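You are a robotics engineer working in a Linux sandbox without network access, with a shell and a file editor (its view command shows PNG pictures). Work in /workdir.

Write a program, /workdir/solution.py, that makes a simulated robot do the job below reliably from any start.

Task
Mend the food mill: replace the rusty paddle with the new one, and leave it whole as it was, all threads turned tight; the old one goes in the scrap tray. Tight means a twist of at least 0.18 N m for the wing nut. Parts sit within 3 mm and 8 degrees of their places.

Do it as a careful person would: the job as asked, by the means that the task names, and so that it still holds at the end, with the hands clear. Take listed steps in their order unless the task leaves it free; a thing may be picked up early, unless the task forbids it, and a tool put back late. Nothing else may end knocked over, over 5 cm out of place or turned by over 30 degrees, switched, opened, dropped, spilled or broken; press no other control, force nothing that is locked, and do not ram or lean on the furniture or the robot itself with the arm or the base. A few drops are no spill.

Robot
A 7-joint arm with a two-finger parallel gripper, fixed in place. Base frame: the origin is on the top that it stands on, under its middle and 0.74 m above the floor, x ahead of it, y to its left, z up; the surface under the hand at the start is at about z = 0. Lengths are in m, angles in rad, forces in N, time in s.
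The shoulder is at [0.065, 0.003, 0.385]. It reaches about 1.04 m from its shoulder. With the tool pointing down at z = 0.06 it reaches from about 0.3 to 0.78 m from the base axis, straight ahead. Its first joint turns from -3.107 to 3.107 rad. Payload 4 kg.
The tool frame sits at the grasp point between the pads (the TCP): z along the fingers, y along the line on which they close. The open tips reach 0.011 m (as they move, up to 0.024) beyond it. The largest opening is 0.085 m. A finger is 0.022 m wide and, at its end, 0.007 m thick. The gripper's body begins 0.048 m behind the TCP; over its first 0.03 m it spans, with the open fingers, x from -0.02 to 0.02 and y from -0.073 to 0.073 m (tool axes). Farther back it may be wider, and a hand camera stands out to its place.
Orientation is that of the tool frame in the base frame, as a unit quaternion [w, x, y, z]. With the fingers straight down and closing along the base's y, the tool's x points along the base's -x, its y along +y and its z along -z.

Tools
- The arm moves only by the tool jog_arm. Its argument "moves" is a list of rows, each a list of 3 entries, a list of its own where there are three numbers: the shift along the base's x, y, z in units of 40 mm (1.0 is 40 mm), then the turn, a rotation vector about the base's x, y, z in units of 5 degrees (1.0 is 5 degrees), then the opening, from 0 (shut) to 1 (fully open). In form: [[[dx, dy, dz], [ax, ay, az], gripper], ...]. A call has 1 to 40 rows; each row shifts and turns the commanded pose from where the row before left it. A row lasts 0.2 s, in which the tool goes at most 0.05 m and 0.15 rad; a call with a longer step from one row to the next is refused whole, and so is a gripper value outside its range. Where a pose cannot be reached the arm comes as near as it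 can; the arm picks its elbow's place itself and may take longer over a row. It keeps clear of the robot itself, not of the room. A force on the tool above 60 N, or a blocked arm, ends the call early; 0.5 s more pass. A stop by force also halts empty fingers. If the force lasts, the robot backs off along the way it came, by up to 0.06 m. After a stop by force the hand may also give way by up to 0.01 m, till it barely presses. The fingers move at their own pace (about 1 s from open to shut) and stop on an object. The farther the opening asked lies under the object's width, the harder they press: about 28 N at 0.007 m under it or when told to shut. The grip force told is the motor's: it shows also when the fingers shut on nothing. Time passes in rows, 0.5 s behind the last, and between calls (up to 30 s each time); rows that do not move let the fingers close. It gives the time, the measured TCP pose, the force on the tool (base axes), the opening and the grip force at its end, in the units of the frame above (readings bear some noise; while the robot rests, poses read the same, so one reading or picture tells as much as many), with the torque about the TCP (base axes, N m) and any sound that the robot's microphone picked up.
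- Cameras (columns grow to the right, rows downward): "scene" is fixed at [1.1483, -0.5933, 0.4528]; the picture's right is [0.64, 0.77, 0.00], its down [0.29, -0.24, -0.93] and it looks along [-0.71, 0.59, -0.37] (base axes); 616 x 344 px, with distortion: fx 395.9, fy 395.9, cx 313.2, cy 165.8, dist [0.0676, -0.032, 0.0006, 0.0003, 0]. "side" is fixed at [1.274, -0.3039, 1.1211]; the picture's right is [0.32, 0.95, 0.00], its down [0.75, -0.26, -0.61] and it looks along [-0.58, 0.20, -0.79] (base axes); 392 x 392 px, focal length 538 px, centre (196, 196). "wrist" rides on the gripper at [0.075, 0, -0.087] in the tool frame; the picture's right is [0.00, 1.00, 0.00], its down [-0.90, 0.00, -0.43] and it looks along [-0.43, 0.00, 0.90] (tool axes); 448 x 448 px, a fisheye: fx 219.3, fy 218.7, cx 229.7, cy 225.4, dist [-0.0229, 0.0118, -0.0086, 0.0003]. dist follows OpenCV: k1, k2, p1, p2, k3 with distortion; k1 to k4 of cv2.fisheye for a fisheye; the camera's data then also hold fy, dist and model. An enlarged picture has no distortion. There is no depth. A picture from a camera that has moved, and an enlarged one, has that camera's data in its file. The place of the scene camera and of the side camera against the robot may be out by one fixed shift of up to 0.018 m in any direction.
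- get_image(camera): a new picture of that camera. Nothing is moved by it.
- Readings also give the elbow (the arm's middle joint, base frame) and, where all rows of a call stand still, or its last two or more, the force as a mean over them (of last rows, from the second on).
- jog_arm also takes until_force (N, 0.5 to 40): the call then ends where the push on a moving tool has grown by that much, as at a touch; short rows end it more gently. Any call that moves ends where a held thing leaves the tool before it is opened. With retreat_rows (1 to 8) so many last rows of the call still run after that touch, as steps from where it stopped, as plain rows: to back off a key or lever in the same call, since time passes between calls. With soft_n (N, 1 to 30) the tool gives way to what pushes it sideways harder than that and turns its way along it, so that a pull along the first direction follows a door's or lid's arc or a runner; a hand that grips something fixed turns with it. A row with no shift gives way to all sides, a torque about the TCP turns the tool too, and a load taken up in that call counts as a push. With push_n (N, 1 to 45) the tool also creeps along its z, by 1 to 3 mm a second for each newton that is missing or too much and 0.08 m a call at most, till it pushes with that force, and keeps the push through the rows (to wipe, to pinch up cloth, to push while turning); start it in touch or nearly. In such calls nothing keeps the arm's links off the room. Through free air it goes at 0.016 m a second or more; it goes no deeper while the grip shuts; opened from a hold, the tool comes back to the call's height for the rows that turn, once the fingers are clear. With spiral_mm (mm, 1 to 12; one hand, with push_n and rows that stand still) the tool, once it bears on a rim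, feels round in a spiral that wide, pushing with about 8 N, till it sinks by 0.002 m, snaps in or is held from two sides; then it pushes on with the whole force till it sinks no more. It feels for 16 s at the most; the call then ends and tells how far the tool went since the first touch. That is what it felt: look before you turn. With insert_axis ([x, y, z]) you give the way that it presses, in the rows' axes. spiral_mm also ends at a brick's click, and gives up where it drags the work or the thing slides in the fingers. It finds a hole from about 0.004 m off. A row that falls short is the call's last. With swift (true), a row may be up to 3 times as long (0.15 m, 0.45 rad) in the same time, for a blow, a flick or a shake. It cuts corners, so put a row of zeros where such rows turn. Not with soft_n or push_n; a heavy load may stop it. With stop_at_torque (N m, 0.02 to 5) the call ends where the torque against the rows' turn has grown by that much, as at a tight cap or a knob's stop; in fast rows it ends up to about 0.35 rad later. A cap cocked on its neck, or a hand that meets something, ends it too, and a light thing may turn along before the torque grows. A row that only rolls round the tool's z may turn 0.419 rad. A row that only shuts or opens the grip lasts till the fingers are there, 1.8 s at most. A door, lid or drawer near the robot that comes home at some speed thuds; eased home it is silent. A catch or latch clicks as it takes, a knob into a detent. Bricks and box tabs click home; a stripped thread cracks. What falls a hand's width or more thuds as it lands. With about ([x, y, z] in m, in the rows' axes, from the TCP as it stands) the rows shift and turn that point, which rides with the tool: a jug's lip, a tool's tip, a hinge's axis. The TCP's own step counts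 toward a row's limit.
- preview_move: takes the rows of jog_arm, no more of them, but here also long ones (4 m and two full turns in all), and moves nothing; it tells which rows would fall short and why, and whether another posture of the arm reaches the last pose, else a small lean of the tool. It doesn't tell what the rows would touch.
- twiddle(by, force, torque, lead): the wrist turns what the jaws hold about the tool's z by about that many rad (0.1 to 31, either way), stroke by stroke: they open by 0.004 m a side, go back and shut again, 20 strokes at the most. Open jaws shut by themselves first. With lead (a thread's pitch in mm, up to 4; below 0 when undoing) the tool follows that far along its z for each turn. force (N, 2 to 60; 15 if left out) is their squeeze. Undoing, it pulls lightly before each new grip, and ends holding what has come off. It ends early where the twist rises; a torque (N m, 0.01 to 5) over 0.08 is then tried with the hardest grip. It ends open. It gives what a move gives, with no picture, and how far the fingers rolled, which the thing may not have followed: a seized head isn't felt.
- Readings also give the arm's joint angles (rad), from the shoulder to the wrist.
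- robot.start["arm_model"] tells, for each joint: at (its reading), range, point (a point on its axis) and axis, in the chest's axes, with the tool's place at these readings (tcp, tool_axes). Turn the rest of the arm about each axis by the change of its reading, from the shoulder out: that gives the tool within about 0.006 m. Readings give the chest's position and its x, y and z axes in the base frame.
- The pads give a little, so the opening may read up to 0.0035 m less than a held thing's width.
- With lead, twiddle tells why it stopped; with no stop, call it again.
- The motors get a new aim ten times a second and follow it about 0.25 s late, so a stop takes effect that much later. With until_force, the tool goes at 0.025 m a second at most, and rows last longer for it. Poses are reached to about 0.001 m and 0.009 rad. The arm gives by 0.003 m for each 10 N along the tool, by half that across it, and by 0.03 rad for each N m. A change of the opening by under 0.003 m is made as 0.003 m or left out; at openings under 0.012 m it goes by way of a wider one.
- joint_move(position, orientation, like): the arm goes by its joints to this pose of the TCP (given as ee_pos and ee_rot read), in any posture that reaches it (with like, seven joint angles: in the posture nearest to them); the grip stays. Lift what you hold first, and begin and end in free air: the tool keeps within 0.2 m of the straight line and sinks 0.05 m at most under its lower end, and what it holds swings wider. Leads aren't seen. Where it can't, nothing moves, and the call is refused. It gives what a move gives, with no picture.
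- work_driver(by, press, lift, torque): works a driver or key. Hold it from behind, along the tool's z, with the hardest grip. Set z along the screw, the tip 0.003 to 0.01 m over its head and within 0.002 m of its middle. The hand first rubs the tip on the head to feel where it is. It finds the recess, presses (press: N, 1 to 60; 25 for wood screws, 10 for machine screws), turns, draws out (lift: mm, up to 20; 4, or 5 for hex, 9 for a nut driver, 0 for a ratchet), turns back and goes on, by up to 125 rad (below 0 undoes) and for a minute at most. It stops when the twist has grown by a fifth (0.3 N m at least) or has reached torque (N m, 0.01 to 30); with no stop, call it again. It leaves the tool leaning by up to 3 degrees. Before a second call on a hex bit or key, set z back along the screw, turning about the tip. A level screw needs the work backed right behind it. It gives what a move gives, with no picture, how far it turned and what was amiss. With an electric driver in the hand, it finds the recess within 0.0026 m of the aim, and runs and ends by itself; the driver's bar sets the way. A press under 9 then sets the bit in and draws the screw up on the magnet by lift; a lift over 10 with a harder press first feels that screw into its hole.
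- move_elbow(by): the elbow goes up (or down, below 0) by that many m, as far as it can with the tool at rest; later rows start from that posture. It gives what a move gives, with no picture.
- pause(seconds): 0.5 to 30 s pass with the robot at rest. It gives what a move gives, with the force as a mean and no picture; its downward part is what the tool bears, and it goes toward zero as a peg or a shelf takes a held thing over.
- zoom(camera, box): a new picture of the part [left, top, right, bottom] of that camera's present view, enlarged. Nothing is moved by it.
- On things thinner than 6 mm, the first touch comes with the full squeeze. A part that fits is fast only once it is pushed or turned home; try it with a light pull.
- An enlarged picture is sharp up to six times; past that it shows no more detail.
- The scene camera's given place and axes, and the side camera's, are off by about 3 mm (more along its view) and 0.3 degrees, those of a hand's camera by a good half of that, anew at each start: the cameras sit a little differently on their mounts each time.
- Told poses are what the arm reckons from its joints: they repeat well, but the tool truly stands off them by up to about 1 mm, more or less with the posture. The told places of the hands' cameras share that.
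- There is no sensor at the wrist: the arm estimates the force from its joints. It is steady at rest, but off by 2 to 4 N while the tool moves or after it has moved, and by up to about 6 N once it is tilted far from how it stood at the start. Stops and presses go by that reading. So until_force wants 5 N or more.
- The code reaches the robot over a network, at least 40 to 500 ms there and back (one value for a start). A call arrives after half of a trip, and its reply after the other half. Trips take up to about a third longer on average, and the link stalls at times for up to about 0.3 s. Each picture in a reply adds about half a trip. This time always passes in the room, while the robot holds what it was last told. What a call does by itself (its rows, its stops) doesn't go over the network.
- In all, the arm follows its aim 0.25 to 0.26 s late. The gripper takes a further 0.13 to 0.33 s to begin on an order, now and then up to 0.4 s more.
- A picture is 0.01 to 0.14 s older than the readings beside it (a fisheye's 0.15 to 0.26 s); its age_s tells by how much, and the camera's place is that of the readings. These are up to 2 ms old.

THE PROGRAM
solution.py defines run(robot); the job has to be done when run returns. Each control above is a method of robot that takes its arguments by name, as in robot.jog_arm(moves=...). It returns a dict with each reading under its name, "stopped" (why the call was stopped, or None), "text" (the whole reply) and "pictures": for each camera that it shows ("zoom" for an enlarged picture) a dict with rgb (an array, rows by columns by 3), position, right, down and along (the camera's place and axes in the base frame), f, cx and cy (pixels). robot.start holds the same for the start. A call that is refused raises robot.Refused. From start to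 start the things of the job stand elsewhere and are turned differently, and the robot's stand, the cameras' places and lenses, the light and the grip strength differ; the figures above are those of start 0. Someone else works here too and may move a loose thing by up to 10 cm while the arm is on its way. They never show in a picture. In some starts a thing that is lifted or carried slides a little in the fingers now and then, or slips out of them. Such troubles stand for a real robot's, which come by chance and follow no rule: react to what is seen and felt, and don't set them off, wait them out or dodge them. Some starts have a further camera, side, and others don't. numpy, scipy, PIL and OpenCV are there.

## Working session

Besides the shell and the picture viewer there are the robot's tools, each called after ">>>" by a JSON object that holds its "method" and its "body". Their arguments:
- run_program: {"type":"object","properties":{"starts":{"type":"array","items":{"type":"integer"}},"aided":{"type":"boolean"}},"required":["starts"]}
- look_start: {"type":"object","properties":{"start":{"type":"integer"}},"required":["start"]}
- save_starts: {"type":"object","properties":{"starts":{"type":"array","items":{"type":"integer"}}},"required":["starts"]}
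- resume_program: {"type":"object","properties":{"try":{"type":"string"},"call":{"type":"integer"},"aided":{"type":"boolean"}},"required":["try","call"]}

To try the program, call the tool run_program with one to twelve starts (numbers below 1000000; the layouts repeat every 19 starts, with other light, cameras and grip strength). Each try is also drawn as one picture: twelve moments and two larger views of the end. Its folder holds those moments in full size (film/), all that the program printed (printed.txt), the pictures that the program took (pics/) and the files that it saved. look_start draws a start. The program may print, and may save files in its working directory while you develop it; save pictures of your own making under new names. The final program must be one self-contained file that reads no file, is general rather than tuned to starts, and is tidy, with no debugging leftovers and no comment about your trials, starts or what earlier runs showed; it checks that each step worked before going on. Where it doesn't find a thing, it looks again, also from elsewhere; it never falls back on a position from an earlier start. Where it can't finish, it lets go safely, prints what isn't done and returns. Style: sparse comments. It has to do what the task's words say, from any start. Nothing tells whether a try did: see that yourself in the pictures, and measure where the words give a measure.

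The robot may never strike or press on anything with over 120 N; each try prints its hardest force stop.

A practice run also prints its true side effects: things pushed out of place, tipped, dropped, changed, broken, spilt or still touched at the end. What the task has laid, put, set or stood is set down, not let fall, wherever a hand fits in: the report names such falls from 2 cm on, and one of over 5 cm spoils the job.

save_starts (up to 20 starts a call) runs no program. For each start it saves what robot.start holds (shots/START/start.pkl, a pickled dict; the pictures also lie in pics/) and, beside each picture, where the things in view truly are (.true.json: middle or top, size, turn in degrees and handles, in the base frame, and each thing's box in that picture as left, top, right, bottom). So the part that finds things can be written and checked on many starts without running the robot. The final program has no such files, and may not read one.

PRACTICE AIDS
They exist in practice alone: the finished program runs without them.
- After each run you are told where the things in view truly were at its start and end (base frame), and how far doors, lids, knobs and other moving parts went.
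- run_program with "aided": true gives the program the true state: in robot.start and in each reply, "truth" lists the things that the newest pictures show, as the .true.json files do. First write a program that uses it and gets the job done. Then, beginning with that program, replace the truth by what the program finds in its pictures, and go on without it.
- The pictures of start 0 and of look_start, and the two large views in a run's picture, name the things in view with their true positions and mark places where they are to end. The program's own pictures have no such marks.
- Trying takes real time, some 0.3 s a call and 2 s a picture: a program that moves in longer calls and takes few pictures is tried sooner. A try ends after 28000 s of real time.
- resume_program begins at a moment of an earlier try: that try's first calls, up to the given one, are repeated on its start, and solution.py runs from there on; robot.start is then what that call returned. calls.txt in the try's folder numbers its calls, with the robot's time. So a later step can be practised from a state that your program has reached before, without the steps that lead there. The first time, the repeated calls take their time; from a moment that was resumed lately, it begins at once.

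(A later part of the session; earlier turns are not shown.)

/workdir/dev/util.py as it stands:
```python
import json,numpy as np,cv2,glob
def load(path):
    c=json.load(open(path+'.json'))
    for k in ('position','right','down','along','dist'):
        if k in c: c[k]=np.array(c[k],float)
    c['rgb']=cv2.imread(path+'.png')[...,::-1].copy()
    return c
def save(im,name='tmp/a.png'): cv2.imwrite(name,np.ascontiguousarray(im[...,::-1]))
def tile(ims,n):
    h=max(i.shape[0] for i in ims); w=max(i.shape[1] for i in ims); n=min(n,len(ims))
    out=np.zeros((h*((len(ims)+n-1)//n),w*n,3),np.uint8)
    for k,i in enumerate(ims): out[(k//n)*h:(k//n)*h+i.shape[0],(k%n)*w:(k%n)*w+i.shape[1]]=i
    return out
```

```bash
cd /workdir && cat dev/hooks.py dev/drop.py dev/sum.py; ls runs | tail -40
```

```text
# ---- dev hooks
import time as _time, pickle as _pk
_LOG = open('log.txt', 'w')
_S = dict(clock=0.0, n=0, pics=0, truth={})
def _log(*a):
    print(f"[{_S['n']:4d} {_S['clock']:6.1f}]", *a, file=_LOG, flush=True)
def _fmt(p):
    if p is None: return 'None'
    return f"({p.p[0]*1000:.1f},{p.p[1]*1000:.1f},{p.p[2]*1000:.1f} y{p.yaw/DEG:.1f} t{p.tilt/DEG:.1f})"
class _Robot:
    def __init__(self, r): self.r = r; self.start = r.start; self.Refused = r.Refused
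    def __getattr__(self, k):
        f = getattr(self.r, k)
        def g(**kw):
            _S['n'] += 1
            try: rep = f(**kw)
            except self.Refused as e:
                _log('REFUSED', k, e); raise
            _S['clock'] = rep.get('clock', _S['clock'])
            if rep.get('truth'): _S['truth'] = rep['truth']
            o = {a: b for a, b in kw.items() if a not in ('moves', 'box', 'camera')}
            if 'ee_pos' in rep and k != 'move_elbow' and (o or len(kw.get('moves', [])) == 1 and abs(kw['moves'][0][1][2]) > .3 or rep['stopped'] or 'short' in rep['text']):
                _log('   ', k, o, 'n', len(kw.get('moves', [])), np.round(np.array(rep['ee_pos'])*1000, 1), 'F', np.round(rep['wrist_force'], 1), 'T', rep['torque'][2], 'gap', round(rep['finger_gap']*1000, 1), '|', (rep['stopped'] or '')[:90], '|', ' '.join(l for l in rep['text'].split('\n') if 'short' in l or 'sound' in l or 'heard' in l)[:200])
            return rep
        return g
def _wrap(cls, name, after=None):
    f = getattr(cls, name)
    def g(self, *a, **k):
        names = ' '.join(x.name for x in a if isinstance(x, Thing))
        if not after: _log('>', name, names)
        try: r = f(self, *a, **k)
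        except Failed as e:
            _log('!', name, type(e).__name__, e); raise
        if after: after(self, r, *a, **k)
        return r
    setattr(cls, name, g)
_MODELS = {id(v): k for k, v in list(globals().items()) if isinstance(v, Edges)}
_FITS = []
def _m(self, r, model, *a, **k):
    _log('  match', _MODELS.get(id(model)), f'{r[0]:.2f}', _fmt(r[1]), 'pic', getattr(self, 'n', None))
    _FITS.append((getattr(self, 'n', None), _MODELS.get(id(model)), r[0], r[1].p, r[1].R, self.pose.p, self.pose.R, self.gap))
    _pk.dump(_FITS, open('fits.pkl', 'wb'))
_wrap(View, 'match', _m)
def _p(self, r, *a, **k): _S['pics'] += 1
_wrap(Arm, 'picture', _p)
def _l(self, r, *a, **k): r.n = _S['pics']
_wrap(Arm, 'look', _l)
np.set_printoptions(suppress=True, linewidth=200)
_wrap(Arm, 'settle', lambda s, r, goal, *a: _log('  settled', np.round((s.pose.p-goal.p)*1000, 2), np.round(rotvec(s.pose.R@goal.R.T)/DEG, 2), 'at', _fmt(goal), 'roll', round(s.roll(goal)/DEG)))
_wrap(Arm, 'grip', lambda s, r, o: _log('  grip', round(o*1000), 'gap', round(s.gap*1000, 1), 'F', np.round(s.force, 1), 'T', s.twist, 'j', np.round(s.joints, 2)))
_wrap(Job, 'gauge', lambda s, r: _log('  hold', np.round(s.hold.p*1000, 2), 'axis', np.round(np.arcsin(s.hold.R[:2, 2])/DEG, 1), 'yaw', round(s.hold.yaw/DEG, 1), 'gap', round(s.arm.gap*1000, 1)))
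_wrap(Job, 'measure_mill', lambda s, r, g: _log('  cal', r, np.round(s.arm.error/np.repeat([MM, DEG], 3), 2), _fmt(s.mill.pose)))
_discover = discover
def discover(views, model, p, *a):
    r = _discover(views, model, p, *a)
    _log('  discover', _MODELS.get(id(model)), np.round([f[0] for f in r], 2), _fmt(r[0][1]), 'near', np.round(p*1000), 'pics', [v.n for v in views])
    for v in views: _FITS.append((v.n, _MODELS.get(id(model)), r[0][0], r[0][1].p, r[0][1].R, v.pose.p, v.pose.R, v.gap))
    _pk.dump(_FITS, open('fits.pkl', 'wb'))
    return r
_wrap(Job, 'vacant', lambda s, r, p, g: _log('  vacant' if r else '  TAKEN', _fmt(g), 'pic', _S['pics']))
_wrap(Job, 'follows_pull', lambda s, r: _log('  pull', r, round(s.arm.pose.p[2]*1000, 1), round(s.arm.gap*1000, 1)))
_wrap(Job, 'press_home', lambda s, r, g: _log('  home', r, round(((s.arm.pose @ s.hold).p[2]-g.p[2])*1000, 1), np.round(s.arm.force, 1)))
for _n in ('stand_up', 'review', 'hunt', 'take', 'lift', 'seat', 'release', 'bring', 'set_down', 'scrap', 'fit', 'unscrew', 'screw', 'regrip', 'study', 'withdraw'):
    if hasattr(Job, _n): _wrap(Job, _n)
_wrap(Job, 'plan', lambda s, r, p, *a: _log('  plan', r and (_fmt(r[0]), round(r[1]*1000))))
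_unfold = Arm.unfold
def _uf(self):
    if self.flipped: _log('> UNFOLD', np.round(self.joints, 2))
    _unfold(self)
Arm.unfold = _uf
_run = run
def run(robot):
    t = _time.process_time()
    try: _run(_Robot(robot))
    finally: _log('end; cpu', round(_time.process_time() - t))


# ---- dev: let go of parts over the mill
_hover = Job.hover
_R = {}
class _Done(Exception): pass
def _h(self, goals, height):
    part, arm = self.held, self.arm
    rng = _R.setdefault('rng', np.random.default_rng(int(abs(arm.robot.start['ee_pos'][0]) * 1e4) + _SEED))
    if _DROPS.get(part.name, 0) and not part.askew:
        _DROPS[part.name] -= 1
        pose = self.choose(goals)[1]
        away = (pose.p - self.mill.pose.p) * [1, 1, 0]
        a = np.arctan2(away[1], away[0]) + rng.normal(0, 0.6) if flat(away) > 0.05 else rng.uniform(0, 6.3)
        p = self.mill.pose.p + rng.uniform(*_SPAN) * heading(a) + 0.142 * Z
        now = arm.pose @ self.hold
        goal = upright(p, now.yaw + rng.normal(0, 0.3)) @ self.hold.inv()
        self.travel(arm.leaned(goal))
        _log('DROP', part.name, _fmt(arm.pose @ self.hold), 'r', round(flat(p - self.mill.pose.p) * 1000))
        arm.grip(0.07)
        raise Lost('dev drop')
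    return _hover(self, goals, height)
Job.hover = _h
_steps = Job.steps
def _st(self):
    for name, f in _steps(self):
        yield name, f
        if name == _LAST: return
Job.steps = _st
import sys,glob,re
for d in sorted(glob.glob(f'/workdir/runs/{sys.argv[1]}_start*'),key=lambda s:int(s.split('start')[-1])):
    L=open(d+'/log.txt').read().split('\n')
    last={}; sc={}
    for l in L:
        m=re.search(r'match (\w+) (\S+)',l)
        if m: sc.setdefault(m.group(1),[]).append(float(m.group(2)))
    print('==',d.split('/')[-1],len(L),'lines',L[-2][-24:],' '.join(f'{k}:{min(v):.2f}' for k,v in sc.items()))
    n=0
    for i,l in enumerate(L):
        if ' ! ' in l and l.split(' ! ')[1].split(' ',1)[1]==last.get('e'): continue
        if ' ! ' in l: last['e']=l.split(' ! ')[1].split(' ',1)[1]
        elif '> take' in l: last['e']=None
        if ' ! ' in l or '> hunt' in l or 'DROP' in l or 'UNFOLD' in l or 'TAKEN' in l or 'stand_up' in l or 'home False' in l or 'REFUSED' in l or 'short by' in l or 'blocked' in l or 'sound' in l or 'heard' in l:
            n+=1
            if n<=int(sys.argv[2]) if len(sys.argv)>2 else 8: print('  ',i+1,re.sub(r'\[[-\d. ]+\] T','T',l)[:210])
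016_start0
016_start13
016_start14
017_start1
017_start10
017_start11
017_start12
017_start16
017_start2
017_start3
017_start4
017_start5
017_start6
017_start7
017_start8
018_start13
018_start16
019_start1
019_start4
019_start8
020_start0
020_start1
020_start11
020_start12
020_start13
020_start16
020_start17
020_start18
020_start2
020_start4
020_start6
020_start7
021_start0
021_start10
021_start2
021_start3
021_start5
021_start6
021_start8
021_start9
```

```bash
cd /workdir && cat dev/fits.py dev/off.py | head -90; ls runs/021_start0/pics | head -80 | tr '\n' ' '; grep -h discover runs/0{19,20,21}_start*/log.txt | wc -l
```

```text
# usage: fits.py RUNDIR pic pic ...   -> tmp/a.png with the fitted models drawn
import sys; sys.path.insert(0,'/workdir/dev')
from off import *
def pics(d): return [f for f in sorted(glob.glob(d+'/pics/*.png'),key=lambda f:int(f.split('/')[-1].split('_')[0])) if not f.split('/')[-1].startswith('000')]
def getview(d,n):
    F=[f for f in pickle.load(open(d+'/fits.pkl','rb')) if f[0]==n]
    v=view(wristpics(d)[n-1],None,F[0][7] if F else 0.085)
    if F: v.pose=Pose(F[0][5],F[0][6])
    return v,F
def wristpics(d): return [f for f in pics(d) if 'wrist' in f or 'zoom' in f]
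if __name__=='__main__':
    d=sys.argv[1]; ims=[]
    for a in sys.argv[2:]:
        n=int(a.rstrip('r')); v,F=getview(d,n)
        im=draw(v,[] if a.endswith('r') else [(globals()[f[1]],Pose(f[3],f[4])) for f in F[-1:] if f[1]],448/v.rgb.shape[1])
        cv2.putText(im,a+(' %.2f'%F[-1][2] if F else ''),(4,14),0,.5,(255,0,255)); ims.append(im)
    save(tile(ims,3))
import sys,glob,pickle,re,json
sys.path.insert(0,'/workdir/dev')
from util import *
src=''.join(open(f'/workdir/src/{n}.py').read() for n in ('1_geom','2_see','3_arm'))
import os
if os.path.exists('/workdir/src/4_job.py'): src+=open('/workdir/src/4_job.py').read()
exec(compile(src,'sol','exec'))
_st=pickle.load(open('/workdir/shots/0/start.pkl','rb'))
_w,_x,_y,_z=_st['ee_rot']
MOUNT=Pose(_st['ee_pos'],Rotation.from_quat([_x,_y,_z,_w]).as_matrix()).inv()@camera_pose(_st['pictures']['wrist'])
def view(path,err=None,gap=0.085):
    return View(load(path.replace('.png','')),MOUNT,np.zeros(6) if err is None else err,gap)
def draw(v,items,scale=1):
    im=cv2.resize(v.rgb.astype(np.uint8),None,fx=scale,fy=scale,interpolation=cv2.INTER_CUBIC)
    for m,p in items:
        P=p@m.pts
        for (u,w),s in zip(v.project(P),v.sees(P)):
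            cv2.circle(im,(int((u+.5)*scale-.5),int((w+.5)*scale-.5)),1,(0,255,0) if s else (255,0,255),-1)
    return im
def survey(s):
    d=glob.glob(f'/workdir/runs/01[45]_start{s}')[0]
    t=open(d+'/printed.txt').read()
    m=re.search(r'cal \[(.*?)\] \[(.*?)\] (\S+)',t)
    err=np.array(m.group(1).split(),float)*np.repeat([MM,DEG],3)
    mill=upright(np.array(m.group(2).split(),float)*MM,float(m.group(3))*DEG)
    return d,err,mill
000_scene.json 000_scene.png 000_side.json 000_side.png 000_wrist.json 000_wrist.png 006_wrist.json 006_wrist.png 008_zoom.json 008_zoom.png 011_zoom.json 011_zoom.png 013_zoom.json 013_zoom.png 016_zoom.json 016_zoom.png 020_wrist.json 020_wrist.png 022_wrist.json 022_wrist.png 024_wrist.json 024_wrist.png 028_zoom.json 028_zoom.png 030_zoom.json 030_zoom.png 033_zoom.json 033_zoom.png 035_zoom.json 035_zoom.png 038_zoom.json 038_zoom.png 040_zoom.json 040_zoom.png 041_zoom.json 041_zoom.png 045_zoom.json 045_zoom.png 052_zoom.json 052_zoom.png 056_zoom.json 056_zoom.png 063_wrist.json 063_wrist.png 065_zoom.json 065_zoom.png 068_zoom.json 068_zoom.png 070_zoom.json 070_zoom.png 073_zoom.json 073_zoom.png 075_zoom.json 075_zoom.png 077_zoom.json 077_zoom.png 080_zoom.json 080_zoom.png 082_zoom.json 082_zoom.png 084_zoom.json 084_zoom.png 085_zoom.json 085_zoom.png 091_zoom.json 091_zoom.png 105_wrist.json 105_wrist.png 107_zoom.json 107_zoom.png 109_zoom.json 109_zoom.png 111_zoom.json 111_zoom.png 112_zoom.json 112_zoom.png 115_zoom.json 115_zoom.png 119_zoom.json 119_zoom.png 371
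```

```bash
cd /workdir && for d in runs/0{19,20}_start*; do grep -n -B0 'left the tool' $d/log.txt | sed "s#^#$(basename $d) #" | cut -c1-150; done; for d in runs/0{19,20}_start*; do grep  'discover' $d/log.txt | sed "s#^#$(basename $d) #" | cut -c1-170; done
```

```text
019_start1 207:[ 260  449.9]     jog_arm {} n 21 [516.6  81.1 162.9] F [ 1.2 -0.2  0. ] T 0.06 gap 0.0 | stopped in row 15: the held thing left the to
020_start1 210:[ 248  438.7]     jog_arm {} n 21 [585.2  31.1 163.2] F [-0.7 -0.1  0.3] T -0.01 gap 0.0 | stopped in row 13: the held thing left the t
020_start1 --
020_start1 450:[ 488  871.0]     jog_arm {} n 24 [558.4  79.7 167.1] F [ 0.5  0.3 -0.1] T 0.0 gap 0.0 | stopped in row 8: the held thing left the tool
020_start12 32:[  40   76.1]     jog_arm {} n 23 [427.3 381.1 168.8] F [ 0.2 -0.3  1.2] T 0.16 gap 0.0 | stopped in row 13: the held thing left the to
020_start18 332:[ 334  625.2]     jog_arm {} n 10 [510.7 371.8  60. ] F [ 1.5  4.2 -2.5] T -0.23 gap 0.0 | stopped in row 8: the held thing left the t
020_start4 233:[ 258  432.7]     jog_arm {} n 21 [545.4   7.8 164.5] F [ 2.2 -0.7  1. ] T 0.03 gap 0.0 | stopped in row 6: the held thing left the too
020_start7 336:[ 356  685.8]     jog_arm {} n 29 [507.9 -68.7 165. ] F [-0.4  1.  -0.1] T 0.06 gap 0.0 | stopped in row 21: the held thing left the to
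019_start1 [  22   40.8]   discover PADDLE_BODY [0.69 0.69 0.69 0.69] (380.7,-17.1,0.1 y162.2 t0.2) near [386. -19.   0.] pics [9, 10]
019_start1 [ 269  462.8]   discover NUT_BODY [0.29 0.25 0.24 0.21] (583.2,30.9,10.4 y-87.8 t102.7) near [517.  81.   0.] pics [55, 56]
019_start1 [ 273  471.7]   discover NUT_BODY [0.52 0.51 0.5  0.5 ] (531.5,175.6,8.0 y176.7 t97.8) near [532. 188.   0.] pics [57, 58]
019_start1 [ 310  554.8]   discover NUT_BODY [0.6 0.6 0.6 0.6] (429.5,335.0,0.3 y-13.4 t0.3) near [429. 336.   0.] pics [66, 67]
019_start1 [ 382  675.2]   discover PADDLE_BODY [0.15 0.15 0.12 0.11] (424.3,48.6,52.4 y76.2 t105.2) near [381. -17.   0.] pics [93, 94]
019_start1 [ 386  686.1]   discover PADDLE_BODY [0.67 0.67 0.67 0.67] (388.2,82.7,-0.5 y164.9 t0.2) near [393.  82.   0.] pics [95, 96]
019_start4 [  22   38.1]   discover PADDLE_BODY [0.7 0.7 0.7 0.7] (647.2,328.6,-0.2 y51.4 t0.2) near [641. 330.   0.] pics [9, 10]
019_start4 [ 328  543.2]   discover BRIDGE_BODY [0.93 0.93 0.93 0.93] (406.3,-253.8,10.2 y120.2 t178.6) near [ 374. -318.   -0.] pics [81, 82]
019_start4 [ 340  563.5]   discover BRIDGE_BODY [0.83 0.83 0.83 0.83] (406.4,-254.0,10.1 y120.3 t174.7) near [ 406. -253.    0.] pics [86, 87]
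019_start4 [ 353  584.4]   discover BRIDGE_BODY [0.82 0.82 0.82 0.82] (407.4,-253.5,0.1 y120.3 t5.0) near [ 406. -253.    0.] pics [91, 92]
019_start4 [ 366  605.6]   discover BRIDGE_BODY [0.83 0.83 0.83 0.82] (406.5,-253.8,10.0 y-59.7 t174.3) near [ 406. -253.    0.] pics [96, 97]
019_start4 [ 378  625.6]   discover BRIDGE_BODY [0.83 0.83 0.83 0.83] (407.3,-253.3,-0.1 y120.3 t5.2) near [ 407. -254.    0.] pics [101, 102]
019_start4 [ 390  645.0]   discover BRIDGE_BODY [0.83 0.83 0.83 0.83] (406.3,-254.1,9.9 y-59.7 t174.6) near [ 407. -254.    0.] pics [106, 107]
019_start4 [ 403  665.2]   discover BRIDGE_BODY [0.84 0.84 0.84 0.84] (407.2,-253.6,-0.3 y-59.7 t5.3) near [ 407. -254.    0.] pics [111, 112]
019_start8 [  23   42.4]   discover PADDLE_BODY [0.69 0.69 0.69 0.69] (542.6,-19.7,-0.2 y68.1 t0.2) near [539. -24.   0.] pics [9, 10]
020_start0 [  24   47.0]   discover PADDLE_BODY [0.64 0.64 0.64 0.64] (461.5,110.2,-0.1 y-89.5 t0.2) near [464. 118.   0.] pics [9, 10]
020_start1 [  22   40.4]   discover PADDLE_BODY [0.69 0.69 0.69 0.69] (380.6,-17.0,-0.0 y162.2 t0.2) near [385. -19.   0.] pics [9, 10]
020_start1 [ 255  448.8]   discover NUT_BODY [0.62 0.57 0.57 0.56] (674.3,14.1,0.4 y-29.9 t0.3) near [630.  -3.   0.] pics [55, 56]
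020_start1 [ 367  636.7]   discover NUT_BODY [0.58 0.58 0.58 0.58] (628.6,-2.4,0.1 y-162.5 t0.3) near [628.  -2.   0.] pics [92, 93]
020_start1 [ 495  881.6]   discover NUT_BODY [0.59 0.59 0.59 0.59] (508.5,100.2,0.6 y-141.0 t0.5) near [506. 100.   0.] pics [115, 116]
020_start11 [  22   37.6]   discover PADDLE_BODY [0.69 0.69 0.69 0.69] (247.8,-280.6,-0.4 y179.5 t0.3) near [ 261. -276.    0.] pics [9, 10]
020_start12 [  22   40.9]   discover PADDLE_BODY [0.68 0.68 0.68 0.68] (284.4,264.1,-0.4 y103.2 t0.1) near [282. 260.   0.] pics [9, 10]
020_start12 [  47   84.6]   discover CRANK_BODY [0.65 0.65 0.65 0.64] (424.3,465.3,12.9 y-78.1 t88.9) near [416. 425.   0.] pics [19, 20]
020_start12 [  81  161.2]   discover CRANK_BODY [0.63 0.63 0.63 0.63] (394.8,436.2,1.0 y-91.6 t0.4) near [394. 406.   0.] pics [24, 25]
020_start13 [  22   43.4]   discover PADDLE_BODY [0.72 0.72 0.72 0.72] (38.1,822.4,-0.5 y167.2 t0.1) near [ 44. 821.   0.] pics [9, 10]
020_start16 [  22   41.7]   discover PADDLE_BODY [0.65 0.65 0.65 0.65] (325.7,528.4,-0.4 y-23.8 t0.2) near [321. 536.   0.] pics [9, 10]
020_start17 [  24   48.1]   discover PADDLE_BODY [0.66 0.66 0.66 0.66] (416.2,48.2,-0.0 y-151.2 t0.3) near [423.  50.   0.] pics [9, 10]
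020_start18 [  22   40.7]   discover PADDLE_BODY [0.69 0.69 0.68 0.68] (502.7,640.7,-0.8 y47.3 t0.2) near [497. 640.   0.] pics [9, 10]
020_start18 [ 341  635.9]   discover NUT_BODY [0.61 0.6  0.6  0.6 ] (519.6,360.0,8.8 y33.0 t97.9) near [525. 353.   0.] pics [85, 86]
020_start18 [ 356  669.2]   discover NUT_BODY [0.6 0.6 0.6 0.6] (513.7,372.2,-0.2 y-26.2 t0.3) near [514. 373.   0.] pics [90, 91]
020_start2 [  23   43.9]   discover PADDLE_BODY [0.63 0.63 0.63 0.63] (384.1,112.8,-0.6 y159.9 t0.1) near [388. 111.   0.] pics [9, 10]
020_start4 [  22   38.2]   discover PADDLE_BODY [0.71 0.71 0.71 0.71] (647.1,328.7,-0.4 y51.4 t0.2) near [641. 329.   0.] pics [9, 10]
020_start4 [ 265  441.6]   discover BRIDGE_BODY [0.45 0.45 0.45 0.44] (548.8,49.9,30.7 y-135.5 t89.1) near [545.   8.   0.] pics [61, 62]
020_start6 [  24   48.8]   discover PADDLE_BODY [0.65 0.65 0.65 0.65] (637.8,13.1,0.7 y-128.9 t0.0) near [645.  16.   0.] pics [9, 10]
020_start7 [  23   48.1]   discover PADDLE_BODY [0.68 0.68 0.68 0.67] (549.1,90.6,-0.2 y6.0 t0.2) near [544.  93.   0.] pics [9, 10]
020_start7 [ 363  698.6]   discover NUT_BODY [0.55 0.55 0.55 0.55] (508.9,-53.3,-0.0 y-116.1 t0.7) near [509. -52.   0.] pics [86, 87]
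020_start7 [ 374  721.3]   discover NUT_BODY [0.53 0.53 0.53 0.53] (485.5,4.4,0.7 y65.0 t1.0) near [486.   6.   0.] pics [92, 93]
```

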